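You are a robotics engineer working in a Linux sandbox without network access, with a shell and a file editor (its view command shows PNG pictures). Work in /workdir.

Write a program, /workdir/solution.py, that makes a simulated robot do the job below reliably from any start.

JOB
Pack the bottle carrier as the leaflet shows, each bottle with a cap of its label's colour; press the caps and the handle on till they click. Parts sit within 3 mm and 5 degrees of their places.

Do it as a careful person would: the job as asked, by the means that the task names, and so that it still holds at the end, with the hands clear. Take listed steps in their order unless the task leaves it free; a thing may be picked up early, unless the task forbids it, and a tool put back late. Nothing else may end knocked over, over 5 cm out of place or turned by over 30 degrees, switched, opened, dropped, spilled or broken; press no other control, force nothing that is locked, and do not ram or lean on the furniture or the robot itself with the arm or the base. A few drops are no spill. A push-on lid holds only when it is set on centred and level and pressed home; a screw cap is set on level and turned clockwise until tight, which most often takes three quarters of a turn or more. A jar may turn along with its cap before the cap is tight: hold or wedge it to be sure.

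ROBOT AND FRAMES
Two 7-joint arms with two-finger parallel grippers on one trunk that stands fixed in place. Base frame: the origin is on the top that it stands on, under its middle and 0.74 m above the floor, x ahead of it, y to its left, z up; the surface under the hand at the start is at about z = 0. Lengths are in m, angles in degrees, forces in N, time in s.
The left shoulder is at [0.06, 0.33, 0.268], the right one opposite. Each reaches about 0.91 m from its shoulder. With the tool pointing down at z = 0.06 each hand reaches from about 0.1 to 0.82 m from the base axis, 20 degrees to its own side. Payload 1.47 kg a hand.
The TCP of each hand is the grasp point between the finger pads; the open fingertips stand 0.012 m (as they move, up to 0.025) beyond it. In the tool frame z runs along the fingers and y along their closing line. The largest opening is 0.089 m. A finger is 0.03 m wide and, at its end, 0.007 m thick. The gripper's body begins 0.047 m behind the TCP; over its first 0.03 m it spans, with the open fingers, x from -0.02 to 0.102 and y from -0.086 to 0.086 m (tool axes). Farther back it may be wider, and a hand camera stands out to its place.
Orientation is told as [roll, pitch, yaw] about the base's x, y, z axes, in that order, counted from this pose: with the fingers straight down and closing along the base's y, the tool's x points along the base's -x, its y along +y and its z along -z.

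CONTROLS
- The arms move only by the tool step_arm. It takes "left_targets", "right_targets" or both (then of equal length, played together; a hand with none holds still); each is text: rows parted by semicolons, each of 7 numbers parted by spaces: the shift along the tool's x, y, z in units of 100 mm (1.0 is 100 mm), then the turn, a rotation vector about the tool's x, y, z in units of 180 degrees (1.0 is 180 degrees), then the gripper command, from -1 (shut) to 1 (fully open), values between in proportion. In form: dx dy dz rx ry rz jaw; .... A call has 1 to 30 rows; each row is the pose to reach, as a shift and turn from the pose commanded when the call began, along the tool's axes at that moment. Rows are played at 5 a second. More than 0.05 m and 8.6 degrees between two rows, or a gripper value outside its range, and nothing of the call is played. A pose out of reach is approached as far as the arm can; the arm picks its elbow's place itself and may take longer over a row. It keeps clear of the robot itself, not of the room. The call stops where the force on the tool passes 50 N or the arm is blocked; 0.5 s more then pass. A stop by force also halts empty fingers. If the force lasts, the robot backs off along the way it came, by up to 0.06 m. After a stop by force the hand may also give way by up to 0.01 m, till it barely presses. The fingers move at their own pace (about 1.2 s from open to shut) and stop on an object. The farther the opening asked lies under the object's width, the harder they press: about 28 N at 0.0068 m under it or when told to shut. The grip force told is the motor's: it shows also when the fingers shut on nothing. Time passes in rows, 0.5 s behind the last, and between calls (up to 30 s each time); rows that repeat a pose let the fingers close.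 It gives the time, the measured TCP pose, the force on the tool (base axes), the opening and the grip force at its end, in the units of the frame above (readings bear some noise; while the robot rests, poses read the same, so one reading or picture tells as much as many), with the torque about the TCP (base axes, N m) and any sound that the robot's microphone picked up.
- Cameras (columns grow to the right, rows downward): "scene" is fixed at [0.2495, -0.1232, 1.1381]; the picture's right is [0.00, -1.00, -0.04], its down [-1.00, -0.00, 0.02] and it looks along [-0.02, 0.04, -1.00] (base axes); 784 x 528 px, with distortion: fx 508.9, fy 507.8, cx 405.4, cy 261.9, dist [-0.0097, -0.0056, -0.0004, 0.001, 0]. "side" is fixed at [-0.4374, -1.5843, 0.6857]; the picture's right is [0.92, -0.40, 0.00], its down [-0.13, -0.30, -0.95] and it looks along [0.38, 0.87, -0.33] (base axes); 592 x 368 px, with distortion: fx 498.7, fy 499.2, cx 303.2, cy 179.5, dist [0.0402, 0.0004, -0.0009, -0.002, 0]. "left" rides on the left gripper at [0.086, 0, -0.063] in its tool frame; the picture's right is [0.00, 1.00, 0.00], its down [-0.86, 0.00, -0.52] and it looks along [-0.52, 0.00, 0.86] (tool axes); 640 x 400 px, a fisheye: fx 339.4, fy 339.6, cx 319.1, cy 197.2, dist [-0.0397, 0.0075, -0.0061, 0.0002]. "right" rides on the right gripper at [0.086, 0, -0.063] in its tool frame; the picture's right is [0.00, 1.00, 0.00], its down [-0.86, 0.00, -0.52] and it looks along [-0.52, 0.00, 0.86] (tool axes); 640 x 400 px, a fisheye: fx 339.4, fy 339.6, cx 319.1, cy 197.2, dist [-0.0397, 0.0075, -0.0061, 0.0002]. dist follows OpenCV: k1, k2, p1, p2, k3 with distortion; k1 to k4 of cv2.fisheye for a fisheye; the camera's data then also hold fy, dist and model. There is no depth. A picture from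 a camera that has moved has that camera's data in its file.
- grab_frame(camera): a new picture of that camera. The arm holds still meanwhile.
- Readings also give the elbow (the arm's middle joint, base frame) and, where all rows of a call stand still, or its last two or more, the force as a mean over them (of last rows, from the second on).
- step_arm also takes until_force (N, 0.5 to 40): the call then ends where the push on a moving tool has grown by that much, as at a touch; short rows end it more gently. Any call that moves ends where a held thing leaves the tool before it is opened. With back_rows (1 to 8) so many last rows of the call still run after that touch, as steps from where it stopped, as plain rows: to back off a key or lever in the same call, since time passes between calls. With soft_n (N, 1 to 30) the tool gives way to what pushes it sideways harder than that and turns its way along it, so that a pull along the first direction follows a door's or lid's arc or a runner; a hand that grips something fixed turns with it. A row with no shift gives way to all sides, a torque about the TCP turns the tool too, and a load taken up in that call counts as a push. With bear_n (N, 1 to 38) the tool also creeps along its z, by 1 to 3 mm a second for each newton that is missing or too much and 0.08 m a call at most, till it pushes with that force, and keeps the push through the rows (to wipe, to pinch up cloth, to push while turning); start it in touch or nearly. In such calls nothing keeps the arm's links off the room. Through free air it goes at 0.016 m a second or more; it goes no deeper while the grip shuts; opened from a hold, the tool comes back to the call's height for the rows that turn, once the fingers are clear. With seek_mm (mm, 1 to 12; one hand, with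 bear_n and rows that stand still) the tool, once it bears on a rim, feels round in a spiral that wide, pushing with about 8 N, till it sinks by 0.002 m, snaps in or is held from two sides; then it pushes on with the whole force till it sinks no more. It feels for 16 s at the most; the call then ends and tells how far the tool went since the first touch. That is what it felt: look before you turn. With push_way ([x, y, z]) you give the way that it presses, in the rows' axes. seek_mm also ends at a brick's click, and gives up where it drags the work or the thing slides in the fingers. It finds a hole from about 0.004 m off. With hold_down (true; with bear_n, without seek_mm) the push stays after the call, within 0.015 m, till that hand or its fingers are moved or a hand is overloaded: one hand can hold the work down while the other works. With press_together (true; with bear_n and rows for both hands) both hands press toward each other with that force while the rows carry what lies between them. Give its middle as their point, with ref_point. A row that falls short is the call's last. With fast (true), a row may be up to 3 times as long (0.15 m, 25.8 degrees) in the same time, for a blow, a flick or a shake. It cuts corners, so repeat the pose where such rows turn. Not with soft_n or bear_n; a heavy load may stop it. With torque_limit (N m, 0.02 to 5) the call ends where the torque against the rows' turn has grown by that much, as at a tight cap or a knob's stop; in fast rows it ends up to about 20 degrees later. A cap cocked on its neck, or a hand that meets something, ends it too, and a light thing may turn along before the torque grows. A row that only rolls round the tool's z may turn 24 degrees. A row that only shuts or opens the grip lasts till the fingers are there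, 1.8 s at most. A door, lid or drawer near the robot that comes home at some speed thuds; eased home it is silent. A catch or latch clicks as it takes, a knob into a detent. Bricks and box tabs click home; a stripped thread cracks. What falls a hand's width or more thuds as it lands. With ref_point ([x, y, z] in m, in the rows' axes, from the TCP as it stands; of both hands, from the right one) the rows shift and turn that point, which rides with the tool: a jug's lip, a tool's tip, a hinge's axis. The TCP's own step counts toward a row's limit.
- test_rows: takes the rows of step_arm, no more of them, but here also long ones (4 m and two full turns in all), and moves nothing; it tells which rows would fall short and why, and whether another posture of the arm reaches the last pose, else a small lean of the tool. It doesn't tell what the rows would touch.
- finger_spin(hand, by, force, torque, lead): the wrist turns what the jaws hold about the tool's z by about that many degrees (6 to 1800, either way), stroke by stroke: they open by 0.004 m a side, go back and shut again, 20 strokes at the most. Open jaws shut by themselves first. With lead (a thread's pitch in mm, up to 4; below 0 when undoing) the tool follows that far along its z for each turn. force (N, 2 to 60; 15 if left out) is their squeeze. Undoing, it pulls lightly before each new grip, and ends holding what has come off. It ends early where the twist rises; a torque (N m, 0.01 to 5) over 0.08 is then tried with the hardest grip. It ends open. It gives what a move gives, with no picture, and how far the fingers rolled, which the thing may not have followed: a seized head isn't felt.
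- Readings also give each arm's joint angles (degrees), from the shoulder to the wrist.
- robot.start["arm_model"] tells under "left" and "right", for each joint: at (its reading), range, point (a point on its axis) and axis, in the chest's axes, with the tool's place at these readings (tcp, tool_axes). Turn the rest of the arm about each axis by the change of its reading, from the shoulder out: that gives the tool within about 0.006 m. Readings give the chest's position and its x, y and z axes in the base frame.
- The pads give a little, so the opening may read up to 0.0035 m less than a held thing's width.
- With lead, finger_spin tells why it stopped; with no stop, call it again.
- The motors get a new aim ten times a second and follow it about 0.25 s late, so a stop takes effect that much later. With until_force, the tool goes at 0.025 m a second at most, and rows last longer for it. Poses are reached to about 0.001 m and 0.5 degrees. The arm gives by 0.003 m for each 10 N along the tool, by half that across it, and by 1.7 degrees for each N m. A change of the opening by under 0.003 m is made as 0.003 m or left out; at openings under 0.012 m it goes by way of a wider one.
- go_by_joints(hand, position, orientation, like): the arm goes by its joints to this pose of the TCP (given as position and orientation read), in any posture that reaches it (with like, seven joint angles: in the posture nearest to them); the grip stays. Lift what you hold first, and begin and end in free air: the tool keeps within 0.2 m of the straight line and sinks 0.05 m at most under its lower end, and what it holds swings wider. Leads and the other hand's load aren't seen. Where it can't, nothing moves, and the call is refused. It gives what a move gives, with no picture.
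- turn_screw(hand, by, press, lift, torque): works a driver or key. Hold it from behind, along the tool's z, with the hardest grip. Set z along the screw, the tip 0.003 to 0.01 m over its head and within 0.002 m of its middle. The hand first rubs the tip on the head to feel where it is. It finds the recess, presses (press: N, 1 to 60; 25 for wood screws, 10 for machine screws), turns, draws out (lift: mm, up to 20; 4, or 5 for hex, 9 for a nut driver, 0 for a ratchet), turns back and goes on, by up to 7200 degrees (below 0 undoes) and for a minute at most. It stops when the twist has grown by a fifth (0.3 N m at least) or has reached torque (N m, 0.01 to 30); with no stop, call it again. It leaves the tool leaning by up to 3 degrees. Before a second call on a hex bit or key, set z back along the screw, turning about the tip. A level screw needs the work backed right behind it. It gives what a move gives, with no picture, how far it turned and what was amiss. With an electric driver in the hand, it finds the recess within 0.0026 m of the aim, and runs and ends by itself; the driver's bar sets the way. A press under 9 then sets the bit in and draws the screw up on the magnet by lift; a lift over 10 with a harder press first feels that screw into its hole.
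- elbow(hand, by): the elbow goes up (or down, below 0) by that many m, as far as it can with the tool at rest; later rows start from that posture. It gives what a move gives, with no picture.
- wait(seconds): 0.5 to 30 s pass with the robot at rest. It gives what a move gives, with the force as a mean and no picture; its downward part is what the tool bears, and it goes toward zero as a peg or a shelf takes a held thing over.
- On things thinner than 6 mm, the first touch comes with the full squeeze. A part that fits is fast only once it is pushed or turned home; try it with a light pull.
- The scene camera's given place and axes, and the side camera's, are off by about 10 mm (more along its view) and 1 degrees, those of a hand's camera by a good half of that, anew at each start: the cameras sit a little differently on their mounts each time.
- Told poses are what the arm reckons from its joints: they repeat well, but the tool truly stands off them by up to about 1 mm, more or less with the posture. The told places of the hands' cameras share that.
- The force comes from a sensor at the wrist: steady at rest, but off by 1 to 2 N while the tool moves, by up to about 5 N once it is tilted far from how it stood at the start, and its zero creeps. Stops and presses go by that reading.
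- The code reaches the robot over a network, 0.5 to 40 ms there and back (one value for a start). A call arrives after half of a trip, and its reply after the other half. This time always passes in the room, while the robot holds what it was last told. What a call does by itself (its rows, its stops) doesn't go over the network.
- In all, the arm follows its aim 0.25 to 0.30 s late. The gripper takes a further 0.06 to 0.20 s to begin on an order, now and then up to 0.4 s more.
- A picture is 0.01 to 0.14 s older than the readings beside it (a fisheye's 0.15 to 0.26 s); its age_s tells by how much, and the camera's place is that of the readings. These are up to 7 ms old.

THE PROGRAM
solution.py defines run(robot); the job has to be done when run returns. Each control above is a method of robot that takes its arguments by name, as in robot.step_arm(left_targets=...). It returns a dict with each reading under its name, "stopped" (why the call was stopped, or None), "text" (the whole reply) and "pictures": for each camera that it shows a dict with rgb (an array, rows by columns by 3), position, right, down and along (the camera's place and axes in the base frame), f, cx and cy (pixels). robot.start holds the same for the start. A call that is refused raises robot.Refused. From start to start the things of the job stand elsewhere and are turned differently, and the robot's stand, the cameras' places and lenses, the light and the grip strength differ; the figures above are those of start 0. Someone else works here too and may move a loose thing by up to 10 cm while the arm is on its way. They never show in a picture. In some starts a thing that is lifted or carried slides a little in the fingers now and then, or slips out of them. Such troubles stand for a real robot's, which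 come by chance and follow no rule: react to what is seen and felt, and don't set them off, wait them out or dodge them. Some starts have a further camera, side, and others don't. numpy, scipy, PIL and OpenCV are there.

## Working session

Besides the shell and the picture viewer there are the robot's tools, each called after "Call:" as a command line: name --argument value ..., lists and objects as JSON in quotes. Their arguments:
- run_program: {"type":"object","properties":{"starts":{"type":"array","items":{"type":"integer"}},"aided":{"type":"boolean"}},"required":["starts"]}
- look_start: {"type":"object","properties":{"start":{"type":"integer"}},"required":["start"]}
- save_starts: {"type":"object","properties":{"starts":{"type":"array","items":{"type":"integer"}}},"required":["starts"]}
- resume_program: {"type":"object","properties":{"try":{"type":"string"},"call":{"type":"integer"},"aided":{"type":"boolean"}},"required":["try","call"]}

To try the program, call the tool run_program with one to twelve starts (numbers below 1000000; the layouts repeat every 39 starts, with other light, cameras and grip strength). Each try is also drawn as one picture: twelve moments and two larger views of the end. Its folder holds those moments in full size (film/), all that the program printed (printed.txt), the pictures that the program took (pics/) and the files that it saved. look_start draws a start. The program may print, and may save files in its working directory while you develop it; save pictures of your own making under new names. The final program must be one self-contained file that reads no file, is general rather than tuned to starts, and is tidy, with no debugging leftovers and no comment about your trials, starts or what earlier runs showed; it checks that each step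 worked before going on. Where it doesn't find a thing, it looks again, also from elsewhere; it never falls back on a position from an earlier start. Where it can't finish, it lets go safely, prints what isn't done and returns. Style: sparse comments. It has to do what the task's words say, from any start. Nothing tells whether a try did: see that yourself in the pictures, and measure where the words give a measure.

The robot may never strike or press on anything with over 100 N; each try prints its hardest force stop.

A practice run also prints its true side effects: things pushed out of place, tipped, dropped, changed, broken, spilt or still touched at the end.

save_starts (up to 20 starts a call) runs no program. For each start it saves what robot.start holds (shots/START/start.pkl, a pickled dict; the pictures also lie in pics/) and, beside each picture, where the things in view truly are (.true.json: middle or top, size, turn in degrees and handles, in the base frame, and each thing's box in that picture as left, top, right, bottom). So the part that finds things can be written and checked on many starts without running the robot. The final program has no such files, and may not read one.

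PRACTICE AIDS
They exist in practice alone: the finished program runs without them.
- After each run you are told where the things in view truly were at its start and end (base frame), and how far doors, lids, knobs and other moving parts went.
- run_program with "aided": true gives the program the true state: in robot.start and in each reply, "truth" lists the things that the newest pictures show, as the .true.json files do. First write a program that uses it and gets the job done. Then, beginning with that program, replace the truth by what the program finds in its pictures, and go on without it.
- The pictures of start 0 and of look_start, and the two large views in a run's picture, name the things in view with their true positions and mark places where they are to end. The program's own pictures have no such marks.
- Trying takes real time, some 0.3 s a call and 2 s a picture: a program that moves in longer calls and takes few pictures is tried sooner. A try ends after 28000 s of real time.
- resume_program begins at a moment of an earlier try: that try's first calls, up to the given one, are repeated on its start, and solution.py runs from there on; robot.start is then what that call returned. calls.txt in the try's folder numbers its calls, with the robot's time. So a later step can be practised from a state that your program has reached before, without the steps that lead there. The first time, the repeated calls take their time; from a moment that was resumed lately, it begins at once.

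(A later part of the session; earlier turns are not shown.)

View /workdir/v/a.png

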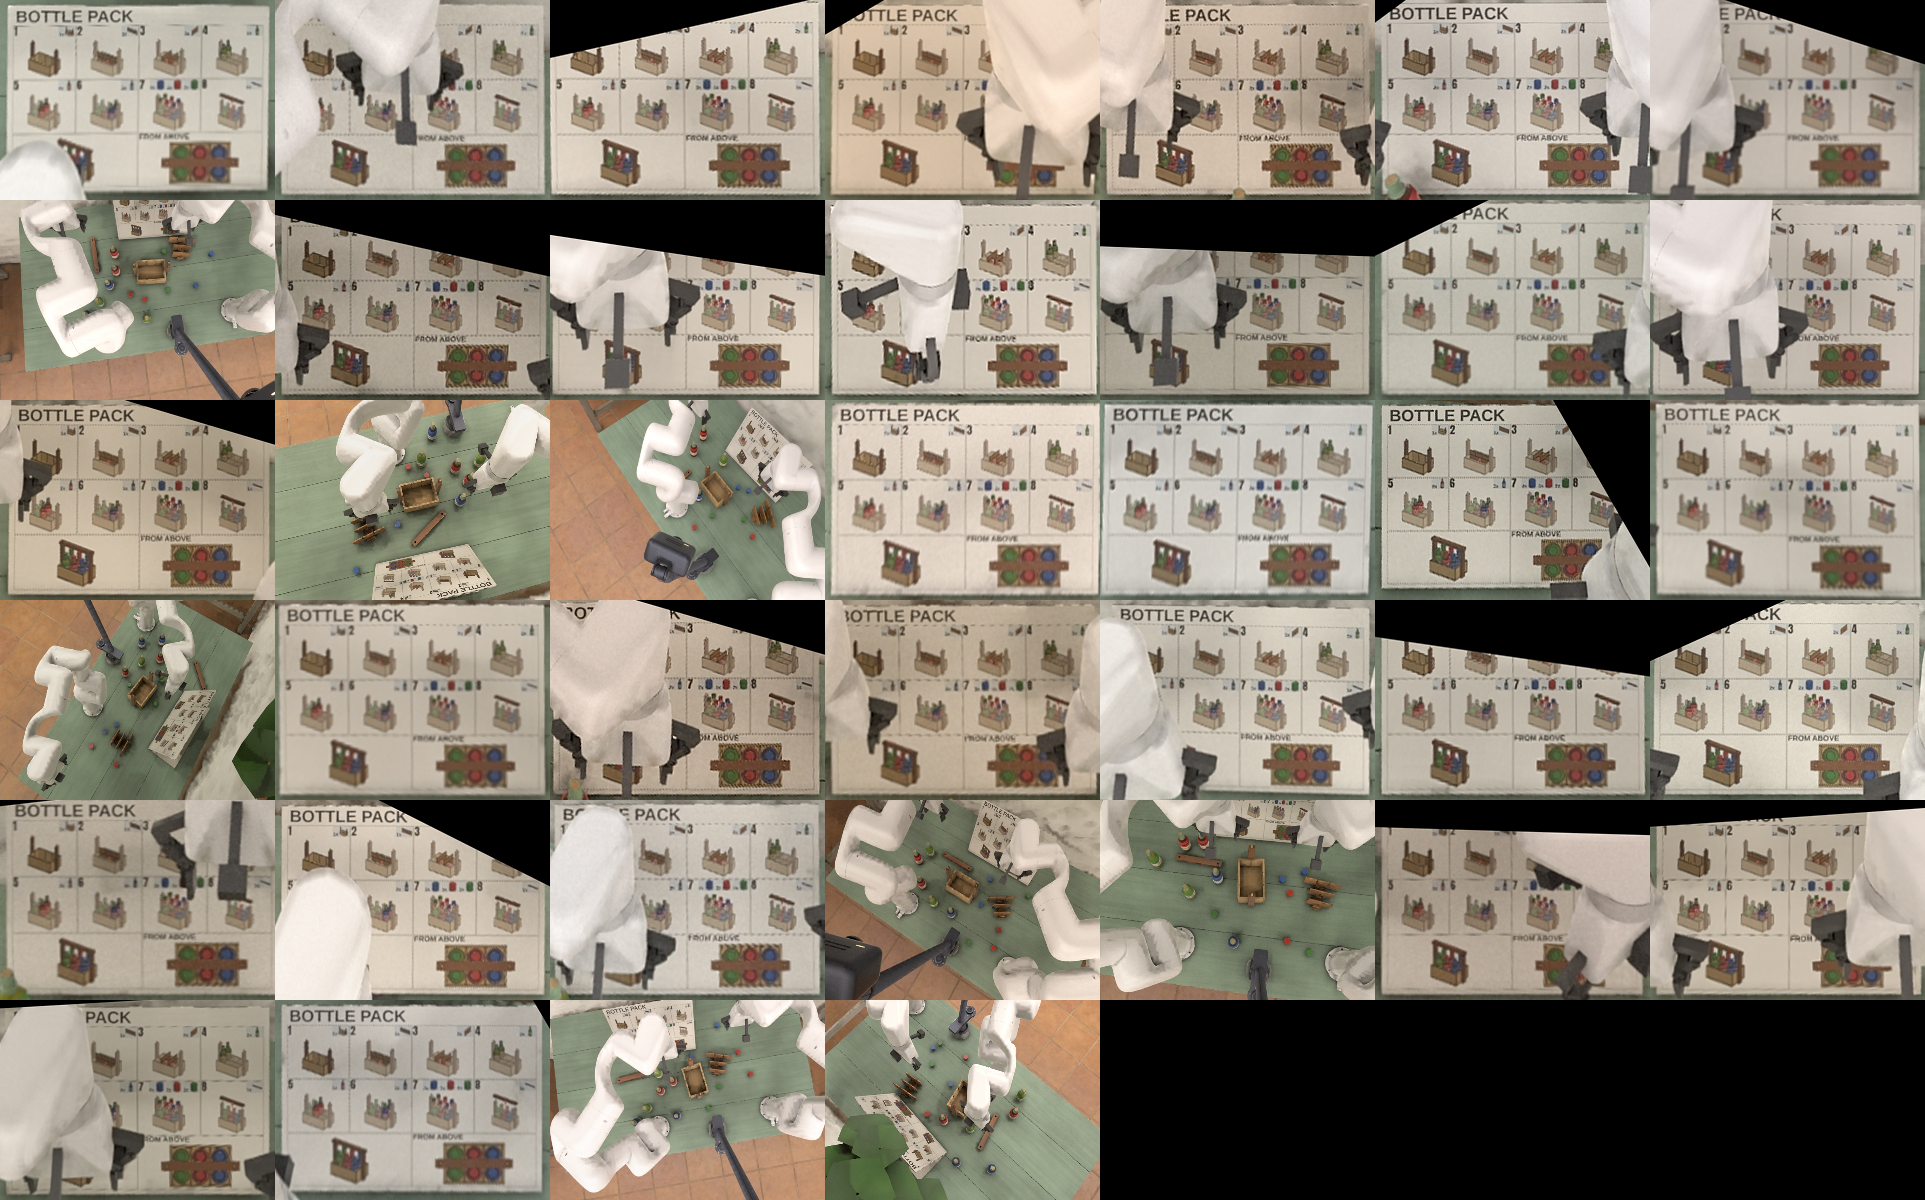

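```bash
cd /workdir && ls -la . src && cat src/a_geom.py src/b_vision.py
```

```text
.:
total 164
drwxr-xr-x  8 agent agent 4096 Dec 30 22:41 .
drwxr-xr-x 22 root  root  4096 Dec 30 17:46 ..
-rw-r--r--  1 agent agent 2331 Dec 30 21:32 ba0.py
-rw-r--r--  1 agent agent  837 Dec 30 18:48 cam.py
-rw-r--r--  1 agent agent 3204 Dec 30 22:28 dev.py
-rw-r--r--  1 agent agent 1288 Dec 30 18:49 ex1.py
-rw-r--r--  1 agent agent 1996 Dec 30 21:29 ex2.py
-rw-r--r--  1 agent agent 1874 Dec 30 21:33 ex3.py
-rw-r--r--  1 agent agent 1336 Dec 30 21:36 ex4.py
-rw-r--r--  1 agent agent 1066 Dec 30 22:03 ex5.py
-rw-r--r--  1 agent agent 1714 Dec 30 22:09 ex6.py
-rw-r--r--  1 agent agent  676 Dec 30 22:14 ex7.py
-rw-r--r--  1 agent agent 2299 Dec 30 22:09 exb2.py
-rw-r--r--  1 agent agent 1697 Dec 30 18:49 exbase.py
-rw-r--r--  1 agent agent 5144 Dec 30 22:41 leaf.pkl
-rw-r--r--  1 agent agent  224 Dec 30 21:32 m13.npy
-rw-r--r--  1 agent agent  440 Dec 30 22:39 m13.pkl
-rw-r--r--  1 agent agent  443 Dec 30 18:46 mont.py
drwxr-xr-x  2 agent agent 4096 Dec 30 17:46 pics
-rw-r--r--  1 agent agent  918 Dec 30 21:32 rect.py
drwxr-xr-x 13 agent agent 4096 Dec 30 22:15 runs
drwxr-xr-x 42 agent agent 4096 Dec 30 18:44 shots
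-rw-r--r--  1 agent agent 8943 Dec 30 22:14 solution.py
drwxr-xr-x  2 agent agent 4096 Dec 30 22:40 src
drwxr-xr-x  3 agent agent 4096 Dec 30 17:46 start0
-rw-r--r--  1 agent agent  542 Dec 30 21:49 t1.pkl
-rw-r--r--  1 agent agent 3100 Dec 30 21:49 t1.py
-rw-r--r--  1 agent agent  735 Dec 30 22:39 t10.py
-rw-r--r--  1 agent agent  534 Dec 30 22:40 t11.py
-rw-r--r--  1 agent agent  618 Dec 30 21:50 t2.py
-rw-r--r--  1 agent agent 1368 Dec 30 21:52 t3.py
-rw-r--r--  1 agent agent  725 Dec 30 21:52 t4.py
-rw-r--r--  1 agent agent 2936 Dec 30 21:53 t5.py
-rw-r--r--  1 agent agent  827 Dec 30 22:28 t6.py
-rw-r--r--  1 agent agent 2249 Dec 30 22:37 t7.py
-rw-r--r--  1 agent agent  574 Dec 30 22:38 t8.py
-rw-r--r--  1 agent agent  336 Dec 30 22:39 t9.py
drwxr-xr-x  2 agent agent 4096 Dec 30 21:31 v

src:
total 48
drwxr-xr-x 2 agent agent 4096 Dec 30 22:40 .
drwxr-xr-x 8 agent agent 4096 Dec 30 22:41 ..
-rw-r--r-- 1 agent agent 7036 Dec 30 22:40 a_geom.py
-rw-r--r-- 1 agent agent 5351 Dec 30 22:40 b_vision.py
-rw-r--r-- 1 agent agent 4789 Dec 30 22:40 c_shapes.py
-rw-r--r-- 1 agent agent 5564 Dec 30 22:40 d_fit.py
-rw-r--r-- 1 agent agent 5173 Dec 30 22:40 e_find.py
"""Packs the bottle carrier: dividers, bottles, caps and handle, in the leaflet's order."""
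import functools
import itertools

import cv2
import numpy as np
from scipy.spatial.transform import Rotation

HANDS = ("left", "right")
DOWN = np.diag([-1.0, 1.0, -1.0])
EX, EY, EZ = np.eye(3)


# ---------------------------------------------------------------- poses

def unit(v):
    return v / (np.linalg.norm(v, axis=-1, keepdims=True) + 1e-12)


def circle(n):
    a = np.linspace(0, 2 * np.pi, n, endpoint=False)
    return np.stack([np.cos(a), np.sin(a), 0 * a], 1)


def pose(p=(0, 0, 0), R=None):
    T = np.eye(4)
    T[:3, 3] = p
    if R is not None:
        T[:3, :3] = R
    return T


def shift(x=0.0, y=0.0, z=0.0):
    return pose((x, y, z))


def turn(axis, degrees):
    return pose(R=Rotation.from_rotvec(np.radians(degrees) * np.asarray(axis)).as_matrix())


def planar(x, y, yaw=0.0, z=0.0):
    return shift(x, y, z) @ turn(EZ, yaw)


def inv(T):
    return pose(-T[:3, :3].T @ T[:3, 3], T[:3, :3].T)


def apply(T, P):
    return np.asarray(P, float) @ T[:3, :3].T + T[:3, 3]


def to_vec(T):
    return np.r_[T[:3, 3], Rotation.from_matrix(T[:3, :3]).as_rotvec()]


def from_vec(v):
    return pose(v[:3], Rotation.from_rotvec(v[3:]).as_matrix())


def yaw_of(T):
    return np.degrees(np.arctan2(T[1, 0], T[0, 0]))


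def apart(A, B):
    """Distance in m and angle in degrees between two poses."""
    v = to_vec(inv(A) @ B)
    return np.linalg.norm(v[:3]), np.degrees(np.linalg.norm(v[3:]))


def blend(A, B, s):
    return A @ from_vec(s * to_vec(inv(A) @ B))


def read_pose(reply, hand):
    R = Rotation.from_euler("xyz", reply[hand + "_orientation"], degrees=True).as_matrix()
    return pose(reply[hand + "_position"], R @ DOWN)


# ---------------------------------------------------------------- solids

class Box:
    def __init__(self, x, y, z, skin, bevel=0.0):
        lo, hi = np.sort([x, y, z], axis=1).T
        self.mid, self.half = (lo + hi) / 2, (hi - lo) / 2
        self.skin, self.bevel = skin, bevel

    def depth(self, eye, rays):
        """How far along each ray it is hit."""
        k = 1 / np.where(np.abs(rays) < 1e-9, 1e-9, rays)
        mid, half = (self.mid - eye) * k, np.abs(self.half * k)
        near, far = (mid - half).max(-1), (mid + half).min(-1)
        return np.where((near < far) & (near > 0), near, np.inf)

    def distance(self, P):
        d = np.abs(P - self.mid) - self.half
        return np.linalg.norm(np.maximum(d, 0), axis=-1) + np.minimum(d.max(-1), 0)

    def surface(self, step):
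        """Points of the surface, with outward normals as long as the area they stand for."""
        out = []
        for a, s in itertools.product(range(3), (-1, 1)):
            n = np.maximum(np.ceil(2 * self.half / step), 1).astype(int)
            ticks = [(np.arange(k) + 0.5) * 2 / k - 1 for k in n]
            ticks[a] = [s]
            P = np.array(list(itertools.product(*ticks))) * self.half + self.mid
            area = 4 * self.half.prod() / self.half[a] / len(P)
            out.append(np.stack([P, 0 * P + s * area * np.eye(3)[a]]))
        return np.concatenate(out, 1)

    def outline(self, eye, step):
        """Points of the silhouette, with its tangents and outward normals."""
        out, core, rel = [], self.half - self.bevel, eye - self.mid
        for a, b, c in ((0, 1, 2), (1, 2, 0), (2, 0, 1)):
            for sb, sc in itertools.product((-1, 1), repeat=2):
                if (sb * rel[b] > core[b]) == (sc * rel[c] > core[c]):
                    continue
                n = max(1, int(2 * core[a] / step))
                P = np.zeros((n, 3))
                P[:, a] = (np.arange(n) + 0.5 - n / 2) * 2 * core[a] / n
                P[:, b], P[:, c] = sb * core[b], sc * core[c]
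                T = np.tile(np.eye(3)[a], (n, 1))
                N = unit(np.cross(T, P - rel))
                N *= np.sign(sb * N[:, b] + sc * N[:, c])[:, None]
                out.append(np.stack([self.mid + P + self.bevel * N, T, N]))
        return np.concatenate(out, 1) if out else np.zeros((3, 0, 3))


class Rod:
    """An upright cylinder."""

    def __init__(self, r, z, skin, bevel=0.0, x=0.0):
        self.mid = np.array([x, 0, (z[0] + z[1]) / 2])
        self.half = np.array([r, r, abs(z[1] - z[0]) / 2])
        self.skin, self.bevel = skin, bevel

    def depth(self, eye, rays):
        e = eye - self.mid
        a = (rays[..., :2] ** 2).sum(-1) + 1e-12
        b = rays[..., :2] @ e[:2] / a
        disc = b * b - (e[:2] @ e[:2] - self.half[0] ** 2) / a
        root = np.sqrt(np.maximum(disc, 0))
        k = 1 / np.where(np.abs(rays[..., 2]) < 1e-9, 1e-9, rays[..., 2])
        near = np.maximum(-b - root, -e[2] * k - np.abs(self.half[2] * k))
        far = np.minimum(-b + root, -e[2] * k + np.abs(self.half[2] * k))
        return np.where((disc > 0) & (near < far) & (near > 0), near, np.inf)

    def distance(self, P):
        Q = P - self.mid
        side = np.hypot(Q[..., 0], Q[..., 1]) - self.half[0]
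        end = np.abs(Q[..., 2]) - self.half[2]
        return np.hypot(np.maximum(side, 0), np.maximum(end, 0)) + np.minimum(np.maximum(side, end), 0)

    def surface(self, step):
        r, h = self.half[0], self.half[2]
        U, n = circle(max(8, int(2 * np.pi * r / step))), int(np.ceil(2 * h / step))
        out = [(r * U + EZ * h * (2 * i + 1 - n) / n, U * 4 * np.pi * r * h / n / len(U)) for i in range(n)]
        out += [(k * r * U + s * h * EZ, 0 * U + s * EZ * np.pi * r * r / 2 / len(U))
                for s in (-1, 1) for k in (0.5, 0.87)]
        P, N = np.concatenate(out, 1)
        return np.stack([P + self.mid, N])

    def outline(self, eye, step):
        r, h, rel = self.half[0] - self.bevel, self.half[2] - self.bevel, eye - self.mid
        out_way = circle(max(12, int(2 * np.pi * r / step)))
        rows = []
        for s in (-1, 1):
            U = out_way[(out_way @ rel > r) != (s * rel[2] > h)]
            rows.append((r * U + s * h * EZ, np.cross(EZ, U), U + s * EZ))
        away = np.hypot(rel[0], rel[1])
        if away > r:
            n = max(1, int(2 * h / step))
            for s in (-1, 1):
                b = np.arctan2(rel[1], rel[0]) + s * np.arccos(r / away)
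                U = np.tile([np.cos(b), np.sin(b), 0], (n, 1))
                rows.append((r * U + np.outer((np.arange(n) + 0.5 - n / 2) * 2 * h / n, EZ), U * 0 + EZ, U))
        P, T, U = (np.concatenate(v) for v in zip(*rows))
        N = unit(np.cross(T, P - rel))
        N *= np.sign((N * U).sum(1))[:, None]
        return np.stack([self.mid + P + self.bevel * N, T, N])


class Ring(Rod):
    """A round mark on a level face."""

    def __init__(self, r, z, skin, x=0.0):
        super().__init__(r, (z, z + 1e-5), skin, 0.0, x)

    def outline(self, eye, step):
        U = circle(max(16, int(2 * np.pi * self.half[0] / step)))
        P, T = self.mid + self.half[0] * U, np.cross(EZ, U)
        N = unit(np.cross(T, P - eye))
        return np.stack([P, T, N * np.sign((N * U).sum(1))[:, None]])


# ---------------------------------------------------------------- cameras

LENS = shift(0.0859, 0.0, -0.0638) @ turn(EY, -31.165) @ turn(EZ, 90)


class Guess:
    """A pose that is being estimated, with what is known about it beforehand."""

    def __init__(self, T, spread):
        self.T = T.copy()
        self.expect(spread)

    def expect(self, spread):
        """Spread in m and degrees along the pose's own axes; zero fixes an axis."""
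        s = np.r_[spread[:3], np.radians(spread[3:])]
        self.prior, self.info = self.T.copy(), np.diag(1 / np.maximum(s, 1e-7) ** 2)


def ramp(v, lo, hi):
    return np.clip((v - lo) / (hi - lo), 0, 1)


def balance(rgb):
    """The picture in units of the colour of the green table top."""
    v = cv2.blur(rgb, (5, 5))[::4, ::4].reshape(-1, 3) + 1
    tone = np.log(v[:, ::2] / v[:, 1:2])
    greenish = (tone < (-0.02, 0)).all(1) & (tone > (-0.4, -0.5)).all(1) & (v[:, 1] > 40)
    top = greenish if greenish.sum() > 50 else np.ones(len(v), bool)
    for width in (0.1, 0.06):
        off = np.linalg.norm(tone - np.median(tone[top], 0), axis=1)
        top = top & (off <= max(width, np.percentile(off[top], 20)))
    r, b = np.exp(np.median(tone[top], 0))
    return rgb / (np.array([r, 1, b]) * np.percentile(v[top, 1], 65)).astype(np.float32)


def classify(image):
    """How much each pixel looks like each material."""
    v = cv2.GaussianBlur(image, (0, 0), 0.8) + 0.05
    r, b, light = np.log(v[..., 0] / v[..., 1]), np.log(v[..., 2] / v[..., 1]), v.max(-1)
    lit = ramp(light, 0.12, 0.25)
    red = ramp(r + 1.5 * b, 0.45, 0.7) * ramp(r, 0.42, 0.6) * lit
    grey = ramp(np.hypot(r - 0.15, b - 0.17), 0.22, 0.12) * ramp(r + b, 0.1, 0.2)
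    return {
        "table": ramp(np.hypot(r, b), 0.16, 0.08) * ramp(r + b, 0.2, 0.1) * ramp(light, 0.25, 0.45),
        "red": red,
        "blue": ramp(b - r, 0.2, 0.4) * ramp(b, 0.22, 0.38) * lit,
        "green": ramp(r + b, -0.17, -0.36) * ramp(r, 0.32, 0.22) * lit,
        "wood": ramp(r - b, 0.25, 0.45) * ramp(r, 0.2, 0.3) * (1 - red) * lit,
        "paper": grey * ramp(light, 0.8, 1.2),
        "ink": ramp(r - b, 0.1, 0.2) * ramp(r, 0.18, 0.26) + ramp(np.hypot(r, b), 0.3, 0.45) * (r < 0.18),
        "black": ramp(light, 0.85, 0.6),
    }


class Shot:
    """One picture. Its camera stands at base @ error @ lens @ mount."""

    def __init__(self, pic, mount, hand=None, tool=None, gap=0.0):
        self.image = balance(np.asarray(pic["rgb"], np.float32)[..., :3])
        self.looks = classify(self.image)
        self.size = np.array(self.image.shape[1::-1])
        self.f = np.array([pic["f"], pic.get("fy", pic["f"])])
        self.c = np.array([pic["cx"], pic["cy"]])
        self.k = np.r_[np.asarray(pic.get("dist", []), float), np.zeros(5)][:5]
        self.fisheye = pic.get("model") == "fisheye"
        self.hand, self.gap, self.mount = hand, gap, mount
        self.lens = LENS if hand else np.eye(4)
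        u, _, v = np.linalg.svd(np.stack([pic["right"], pic["down"], pic["along"]], 1))
        self.base = tool if hand else pose(pic["position"], u @ v)
        self.error = Guess(np.eye(4), (0.0005,) * 3 + (0.1,) * 3)

    @property
    def tool(self):
        return self.base @ self.error.T

    @property
    def camera(self):
        return self.tool @ self.lens @ self.mount.T

    def pixel(self, X):
        """Pixels of points given in the camera's frame."""
        k = self.k
        if self.fisheye:
            r = np.hypot(X[..., 0], X[..., 1]) + 1e-12
            t = np.minimum(np.arctan2(r, X[..., 2]), 1.45)
            q = t * t
            m = X[..., :2] * (t * (1 + q * (k[0] + q * (k[1] + q * (k[2] + q * k[3])))) / r)[..., None]
        else:
            m = X[..., :2] / np.maximum(X[..., 2:], 1e-3)
            q = np.minimum((m * m).sum(-1, keepdims=True), 2.0)
            m = m * (1 + q * (k[0] + q * (k[1] + q * k[4])) + 2 * (m @ k[[3, 2]])[..., None]) + q * k[[3, 2]]
        return m * self.f + self.c

    def project(self, P):
        return self.pixel(apply(inv(self.camera), P))

    def rays(self, uv):
        """Directions of pixels in the base frame."""
        m = (np.asarray(uv, float) - self.c) / self.f
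        d = np.linalg.norm(m, axis=-1, keepdims=True) + 1e-12
        t, k = d.copy(), self.k
        for _ in range(6):
            q = t * t
            t = d / (1 + q * (k[0] + q * (k[1] + (q * (k[2] + q * k[3]) if self.fisheye else 0))))
        t = t if self.fisheye else np.arctan(t)
        return np.concatenate([m / d * np.sin(t), np.cos(t)], -1) @ self.camera[:3, :3].T

    def on_plane(self, uv, z):
        d, eye = self.rays(uv), self.camera[:3, 3]
        return eye + d * (z - eye[2]) / np.minimum(d[..., 2:], -1e-3)

    def inside(self, uv, margin=0):
        ok = ((uv > margin) & (uv < self.size - 1 - margin)).all(-1)
        return ok & (np.linalg.norm((uv - self.c) / self.f, axis=-1) < 1.0) if self.fisheye else ok


def sample(image, uv):
    """Bilinear samples at uv of any shape."""
    flat = uv.reshape(-1, 2).astype(np.float32)
    n = len(flat)
    flat = np.r_[flat, np.zeros((-n % 1024 + 1024 * (n == 0), 2), np.float32)].reshape(-1, 1024, 2)
    out = cv2.remap(image, flat, None, cv2.INTER_LINEAR, borderMode=cv2.BORDER_REPLICATE)
    return out.reshape((-1,) + image.shape[2:])[:n].reshape(uv.shape[:-1] + image.shape[2:])
```

```bash
cd /workdir && cat src/c_shapes.py src/d_fit.py src/e_find.py
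```

```text
# ---------------------------------------------------------------- the parts, each standing on z = 0

RIM, FLOOR, POST, PEG, PEG_X = 0.072, 0.008, 0.166, 0.178, 0.086
CELL_X, CELL_Y = 0.049, 0.0245
HALF = {"long": 0.0735, "short": 0.049}
HEIGHT = {"long": 0.06, "short": 0.06, "bottle": 0.125, "cap": 0.027, "handle": 0.016}
RACK = (("short", -0.04), ("short", 0.0), ("long", 0.04))
COLOURS = ("green", "red", "blue")


def both(v):
    return -v, v


def carrier_shape():
    parts = [Box(both(0.079), both(0.0545), (0, RIM), "wood", 0.0005)]
    for s in (-1, 1):
        parts += [Box((s * 0.079, s * 0.093), both(0.013), (0, POST), "wood", 0.0015),
                  Rod(0.004, (POST, PEG), "wood", 0.0008, s * PEG_X)]
    return parts


def divider_shape(kind, y=0.0, z=0.0):
    half, across = HALF[kind], (y - 0.0025, y + 0.0025)
    low, high = (z, z + 0.03), (z + 0.03, z + 0.06)
    if kind == "long":
        spans = [(both(half), low), ((-half, -0.0275), high), (both(0.0215), high), ((0.0275, half), high)]
    else:
        spans = [(both(half), high), ((-half, -0.003), low), ((0.003, half), low)]
    return [Box(x, across, up, "wood", 0.0004) for x, up in spans]


def rack_shape():
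    return [Box(both(0.018), both(0.057), (0, FLOOR), "wood")] + [
        Box(both(0.018), (y - 0.011, y + 0.011), (FLOOR, 0.022), "wood") for _, y in RACK]


def bottle_shape(colour):
    return [Rod(0.021, (0, 0.046), None, 0.001), Rod(0.021, (0.046, 0.074), colour, 0.001),
            Rod(0.019, (0.074, 0.081), colour, 0.002), Rod(0.015, (0.081, 0.092), None, 0.003),
            Rod(0.0095, (0.092, 0.125), None, 0.001), Ring(0.007, 0.125, "wood")]


def leaflet_shape():
    """The sheet in its own plane: x to the reader's right, y up the page."""
    parts = [Box(both(0.21), (0, 0.3), (-0.003, 0), "paper")]
    for x, y, wide, high in [(0.107, 0.048, 0.047, 0.034), (-0.102, 0.045, 0.02, 0.025)] + [
            (x, y, 0.016, 0.011) for x in (-0.152, -0.051, 0.05, 0.15) for y in (0.127, 0.215)]:
        parts.append(Box((x - wide, x + wide), (y - high, y + high), (-0.001, 0.0002), "ink"))
    return parts


def tip(gap):
    """How far the fingertips stand beyond the grasp point."""
    return np.sqrt(0.055 ** 2 - (gap / 2 - 0.009) ** 2) - 0.0324


def finger_shape(gap):
    parts, end = [], tip(gap)
    for s in (-1, 1):
        for x, y, z, skin in ((0.0146, (0, 0.002), (-0.04, 0.0003), "black"),
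                              (0.015, (0.002, 0.007), (-0.043, 0), "black"),
                              (0.0083, (0.006, 0.0132), (-0.043, -0.0102), "black"),
                              (0.02, (0, 0.018), (-0.07, -0.029), None),
                              (0.012, (0, 0.05), (-0.07, -0.038), None)):
            parts.append(Box(both(x), s * (gap / 2 + np.array(y)), end + np.array(z), skin))
    return parts


def shape(kind, colour=None):
    if kind in HALF:
        return divider_shape(kind)
    if kind == "full rack":
        return rack_shape()[:1] + [p for name, y in RACK for p in divider_shape(name, y, FLOOR)]
    return {"carrier": carrier_shape, "rack": rack_shape, "leaflet": leaflet_shape,
            "bottle": lambda: bottle_shape(colour),
            "cap": lambda: [Rod(0.012, (0, 0.027), colour, 0.0008)],
            "handle": lambda: [Box(both(0.1), both(0.012), (0, 0.016), "wood", 0.001)]}[kind]()


class Thing:
    """A part and its place: in the base frame, or in the tool frame of the hand that holds it."""

    def __init__(self, kind, colour=None, T=np.eye(4), parts=None, hand=None):
        self.kind, self.colour, self.hand = kind, colour, hand
        self.parts = parts or shape(kind, colour)
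        self.place = Guess(T, (0,) * 6)

    def samples(self):
        """Points and normals of the outer surface, by skin."""
        found = {}
        for part in self.parts:
            P, N = part.surface(max(0.009, np.sort(part.half)[1] / 3.5))
            bare = np.all([p.distance(P + 1e-4 * unit(N)) > 0 for p in self.parts], 0)
            if part.skin:
                found.setdefault(part.skin, []).append(np.stack([P, N])[:, bare])
        return {skin: np.concatenate(v, 1).astype(np.float32) for skin, v in found.items()}

    def __str__(self):
        return f"{self.colour} {self.kind}" if self.colour else self.kind + " divider" * (self.kind in HALF)

    @property
    def T(self):
        return self.place.T

    def seen_from(self, shot):
        """Its pose in the frame of the picture's camera."""
        return inv(shot.lens @ shot.mount.T if self.hand else shot.camera) @ self.T

    def depth(self, shot, rays):
        back = inv(self.seen_from(shot))
        rays = rays @ back[:3, :3].T
        return np.min([p.depth(back[:3, 3], rays) for p in self.parts], 0)


# ---------------------------------------------------------------- fitting outlines to pictures

CHANNEL = {"wood": (1, -1, 0), "red": (0.5, -0.5, 0), "blue": (0, -0.8, 0.8), "green": (-0.8, 1.6, -0.8),
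           "paper": (0.5, -0.5, 0.5), "black": (-0.3, -0.3, -0.3)}
SLOPE = np.array([[1, 2, 3, 2, 0, -2, -3, -2, -1]], np.float32) / 16


def in_the_way(shot, others, X):
    """Which points of the camera's frame are hidden behind the hand or other things."""
    far = np.linalg.norm(X, axis=-1)
    rays, hidden = X / far[..., None], np.zeros(far.shape, bool)
    for other in others:
        hidden |= other.depth(shot, rays) < far - 0.002
    return hidden


def outline_of(shot, thing, others):
    """The visible outline in the camera's frame: points, tangents, normals and their skins."""
    C = thing.seen_from(shot)
    eye = inv(C)[:3, 3]
    step = 3.0 * max(min(p.distance(eye) for p in thing.parts), 0.03) / shot.f[0]
    found, skins = [], []
    for part in thing.parts:
        if part.skin not in CHANNEL:
            continue
        P, T, N = part.outline(eye, step)
        keep = np.ones(len(P), bool)
        beside = unit(P - eye + N * np.linalg.norm(P - eye, axis=1, keepdims=True) * 2.5 / shot.f[0])
        for other in thing.parts:
            hit = other.depth(eye, beside)
            keep &= hit > (np.linalg.norm(P - eye, axis=1) - 0.002 if isinstance(part, Ring) else 9)
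        found.append(np.stack([apply(C, P), T @ C[:3, :3].T, N @ C[:3, :3].T])[:, keep])
        skins += [part.skin] * keep.sum()
    X, T, N = np.concatenate(found, 1)
    keep = shot.inside(shot.pixel(X), 5) & (X[:, 2] > 0.01)
    others = [o for o in others if o is not thing]
    for side in (-2.5, 2.5):
        keep[keep] = ~in_the_way(shot, others, (X + N * side * X[:, 2:] / shot.f[0])[keep])
    return X[keep], T[keep], N[keep], np.array(skins, str)[keep]


def edges_of(shot, thing, others, reach):
    """For each outline point: its place, its normal in the picture, and the edge found along that."""
    X, T, N, skins = outline_of(shot, thing, others)
    uv = shot.pixel(X)
    along = unit(shot.pixel(X + 1e-4 * T) - uv)
    out = along[:, ::-1] * (1, -1)
    out *= np.sign(((shot.pixel(X + 1e-4 * N) - uv) * out).sum(1))[:, None]
    k = np.arange(-reach - 3, reach + 3.1, 0.5)
    line = uv[:, None] + k[:, None] * out[:, None]
    colour = sum(sample(shot.image, line + a * along[:, None]) for a in (-1, 0, 1)) / 3
    drop = np.zeros(line.shape[:2], np.float32)
    for skin in set(skins):
        rows = skins == skin
        slope = cv2.filter2D(colour[rows] @ np.float32(CHANNEL[skin]), -1, SLOPE)
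        like = sample(shot.looks[skin], line[rows])
        drop[rows] = slope * (0.3 + 0.7 * np.roll(like, 4, 1)) * (1 - 0.7 * np.roll(like, -5, 1))
    i, j = np.arange(len(X)), (drop[:, 6:-6] * (1 - 0.4 * (k[6:-6] / reach) ** 2)).argmax(1) + 6
    a, b, c = drop[i, j - 1], drop[i, j], drop[i, j + 1]
    offset = k[j] + 0.25 * np.clip((a - c) / np.minimum(a - 2 * b + c, -1e-6), -2, 2)
    return X, out, uv + offset[:, None] * out, ramp(b, 0.025, 0.09)


def twist(F):
    """Maps a small motion of the frame F to the same motion in the frame that F is told in."""
    R = F[:3, :3]
    return np.block([[R, np.cross(F[:3, 3], R.T).T], [np.zeros((3, 3)), R]])


def fit(views, free, reaches=(8, 4, 2.5)):
    """Adjusts the free guesses till outlines lie on edges. A view is (shot, thing, what may hide it).

    Returns for each view the share of the outline that lies on an edge, and the outline's length in points."""
    at = {id(g): slice(6 * i, 6 * i + 6) for i, g in enumerate(free)}
    for reach in reaches:
        found = []
        for shot, thing, others in views:
            X, out, edge, trust = edges_of(shot, thing, others, reach)
            found.append((apply(inv(thing.seen_from(shot)), X), out, edge, trust))
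        for scale in np.array([0.6, 0.4, 0.25, 0.2]) * reach:
            H, slope, shares = np.zeros((6 * len(free),) * 2), np.zeros(6 * len(free)), []
            for g in free:
                H[at[id(g)], at[id(g)]] = g.info
                slope[at[id(g)]] = g.info @ to_vec(inv(g.prior) @ g.T)
            for (shot, thing, _), (P, out, edge, trust) in zip(views, found):
                C = thing.seen_from(shot)
                X = apply(C, P)
                uv = shot.pixel(X)
                miss = ((uv - edge) * out).sum(1)
                pull = np.stack([((shot.pixel(X + 1e-5 * e) - uv) * out).sum(1) for e in np.eye(3)], 1) / 1e-5
                pull = np.c_[pull, np.cross(X, pull)]
                links = [(thing.place, twist(C)), (shot.mount, -np.eye(6))]
                if not thing.hand:
                    links.append((shot.error, -twist(inv(shot.lens @ shot.mount.T))))
                J = np.zeros((len(X), len(slope)))
                for g, link in links:
                    if id(g) in at:
                        J[:, at[id(g)]] = pull @ link
                weight = trust / (1 + (miss / scale) ** 2) ** 2 / max(1.0, scale) ** 2
                H += J.T @ (J * weight[:, None])
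                slope += J.T @ (miss * weight)
                shares.append(((trust * (np.abs(miss) < 1.2)).sum() / max(len(X), 1), len(X)))
            move = np.linalg.solve(H, -slope)
            for g in free:
                g.T = g.T @ from_vec(move[at[id(g)]])
    spread = np.linalg.inv(H)
    for g in free:
        g.cover = spread[at[id(g)], at[id(g)]]
    return shares


def fingers_in(shot):
    return Thing("fingers", parts=finger_shape(shot.gap), hand=shot.hand)


# ---------------------------------------------------------------- finding things

LEAN = turn(EX, 60)
SEARCH = {  # kind: grid in m, turn that brings it back to itself, step of turn, height of its colour
    "leaflet": (0.025, 360, 10, 0.0), "carrier": (0.014, 180, 12, 0.04), "full rack": (0.01, 360, 12, 0.04),
    "handle": (0.008, 180, 6, 0.012), "long": (0.008, 180, 6, 0.04), "short": (0.008, 180, 9, 0.04),
    "bottle": (0.005, 0, 0, 0.068), "cap": (0.005, 0, 0, 0.017)}


def agreement(shot, thing, poses):
    """For each pose, how well the picture has the thing's colours there: from -1 to 1."""
    lens = inv(shot.lens @ shot.mount.T if thing.hand else shot.camera)
    C, scores = (lens @ poses).astype(np.float32), []
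    for skin, (P, N) in thing.samples.items():
        evidence = shot.looks[skin] - shot.looks["table"] * (0.4 if skin == "green" else 1)
        if skin == "ink":
            evidence = evidence - shot.looks["paper"]
        parts = []
        for chunk in np.array_split(C, 1 + len(C) * len(P) // 300000):
            back = chunk[:, :3, :3].transpose(0, 2, 1)
            X = P @ back + chunk[:, None, :3, 3]
            weight = np.maximum(-((N @ back) * unit(X)).sum(-1), 0)
            uv = shot.pixel(X)
            value = sample(evidence, uv) * (shot.inside(uv) & (X[..., 2] > 0))
            parts.append((weight * value).sum(1) / (weight.sum(1) + 1e-12))
        scores.append(np.concatenate(parts))
    return np.mean(scores, 0)


def on_table(spots, rest):
    """Poses for rows of x, y and yaw."""
    T = np.tile(np.eye(4), (len(spots), 1, 1))
    c, s = np.cos(np.radians(spots[:, 2])), np.sin(np.radians(spots[:, 2]))
    T[:, 0, 0], T[:, 0, 1], T[:, 1, 0], T[:, 1, 1], T[:, :2, 3] = c, -s, s, c, spots[:, :2]
    return T @ rest


def best_spots(shot, thing, seeds, rest, grid, period, step, count):
    """The poses near the seeds that suit the picture best, each with its agreement."""
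    cells = np.unique(np.round(seeds[:, :2] / grid), axis=0) * grid
    if not len(cells):
        return []
    yaws = np.arange(0, period, step) if period else np.zeros(1)
    spots = np.c_[np.repeat(cells, len(yaws), 0), np.tile(yaws, len(cells))]
    score, picked = agreement(shot, thing, on_table(spots, rest)), []
    while len(picked) < count and score.max() > 0.15:
        picked.append(spots[score.argmax()])
        turned = np.abs((spots[:, 2] - picked[-1][2] + period / 2) % max(period, 1) - period / 2)
        score[(np.linalg.norm(spots[:, :2] - picked[-1][:2], axis=1) < 4 * grid) & (turned <= 3 * step)] = -1
    if not picked:
        return []
    spots, around = np.array(picked), np.array(list(itertools.product((0, -1, 1), repeat=3)))
    for size in (0.6, 0.4, 0.3, 0.15):
        trial = spots[:, None] + around * (grid, grid, step) * size
        score = agreement(shot, thing, on_table(trial.reshape(-1, 3), rest)).reshape(len(spots), -1)
        spots = trial[np.arange(len(spots)), score.argmax(1)]
    return sorted(zip(score.max(1), on_table(spots, rest)), key=lambda found: -found[0])


def pixels_like(shot, skin, stride=2):
    v, u = np.nonzero(shot.looks[skin][::stride, ::stride] > 0.6)
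    uv = stride * np.c_[u, v].astype(float)
    return uv[shot.inside(uv)]


def settle(shot, thing, others, spread=(0.01, 5), reaches=(5, 3, 2)):
    """Fits a thing that rests on the table; gives the share of its outline on edges, and its length."""
    R = thing.T[:3, :3]
    thing.place.prior = thing.T.copy()
    free = (1 / spread[0] ** 2, 1 / spread[0] ** 2, 1e14, 1e14, 1e14, 1 / np.radians(spread[1]) ** 2)
    level = np.kron(np.eye(2), R)
    thing.place.info = level.T @ np.diag(free) @ level
    return fit([(shot, thing, others)], [thing.place], reaches)[0]


def overlaps(thing, others):
    P = apply(thing.T, np.concatenate([p.surface(0.012)[0] for p in thing.parts]))
    return any(min(p.distance(apply(inv(o.T), P)).min() for p in o.parts) < -0.004 for o in others if not o.hand)


def find(shot, kind, colour, others, where, most, rest=np.eye(4)):
    """Things of a kind in a picture. where tells which spots of the table count; others are known things."""
    grid, period, step, height = SEARCH[kind]
    model = Thing(kind, colour)
    uv = pixels_like(shot, "table" if kind == "leaflet" else colour or "wood")
    seeds = shot.on_plane(uv, height)
    seeds = seeds[where(seeds)]
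    seeds = seeds[np.unique(np.round(seeds[:, :2] / grid * 2), axis=0, return_index=True)[1]]
    rays = unit(apply(inv(shot.camera), seeds))
    for other in others:
        free = np.isinf(other.depth(shot, rays))
        seeds, rays = seeds[free], rays[free]
    found = []
    for score, T in best_spots(shot, model, seeds, rest, grid, period, step, 4 + 3 * most):
        if score < 0.3 or len(found) == most:
            break
        thing = Thing(kind, colour, T)
        if overlaps(thing, others + found):
            continue
        thing.share, length = settle(shot, thing, others + found)
        thing.score = agreement(shot, model, thing.T[None])[0]
        thing.length = length
        if thing.score > 0.35 and thing.share > 0.3:
            found.append(thing)
    return found
```

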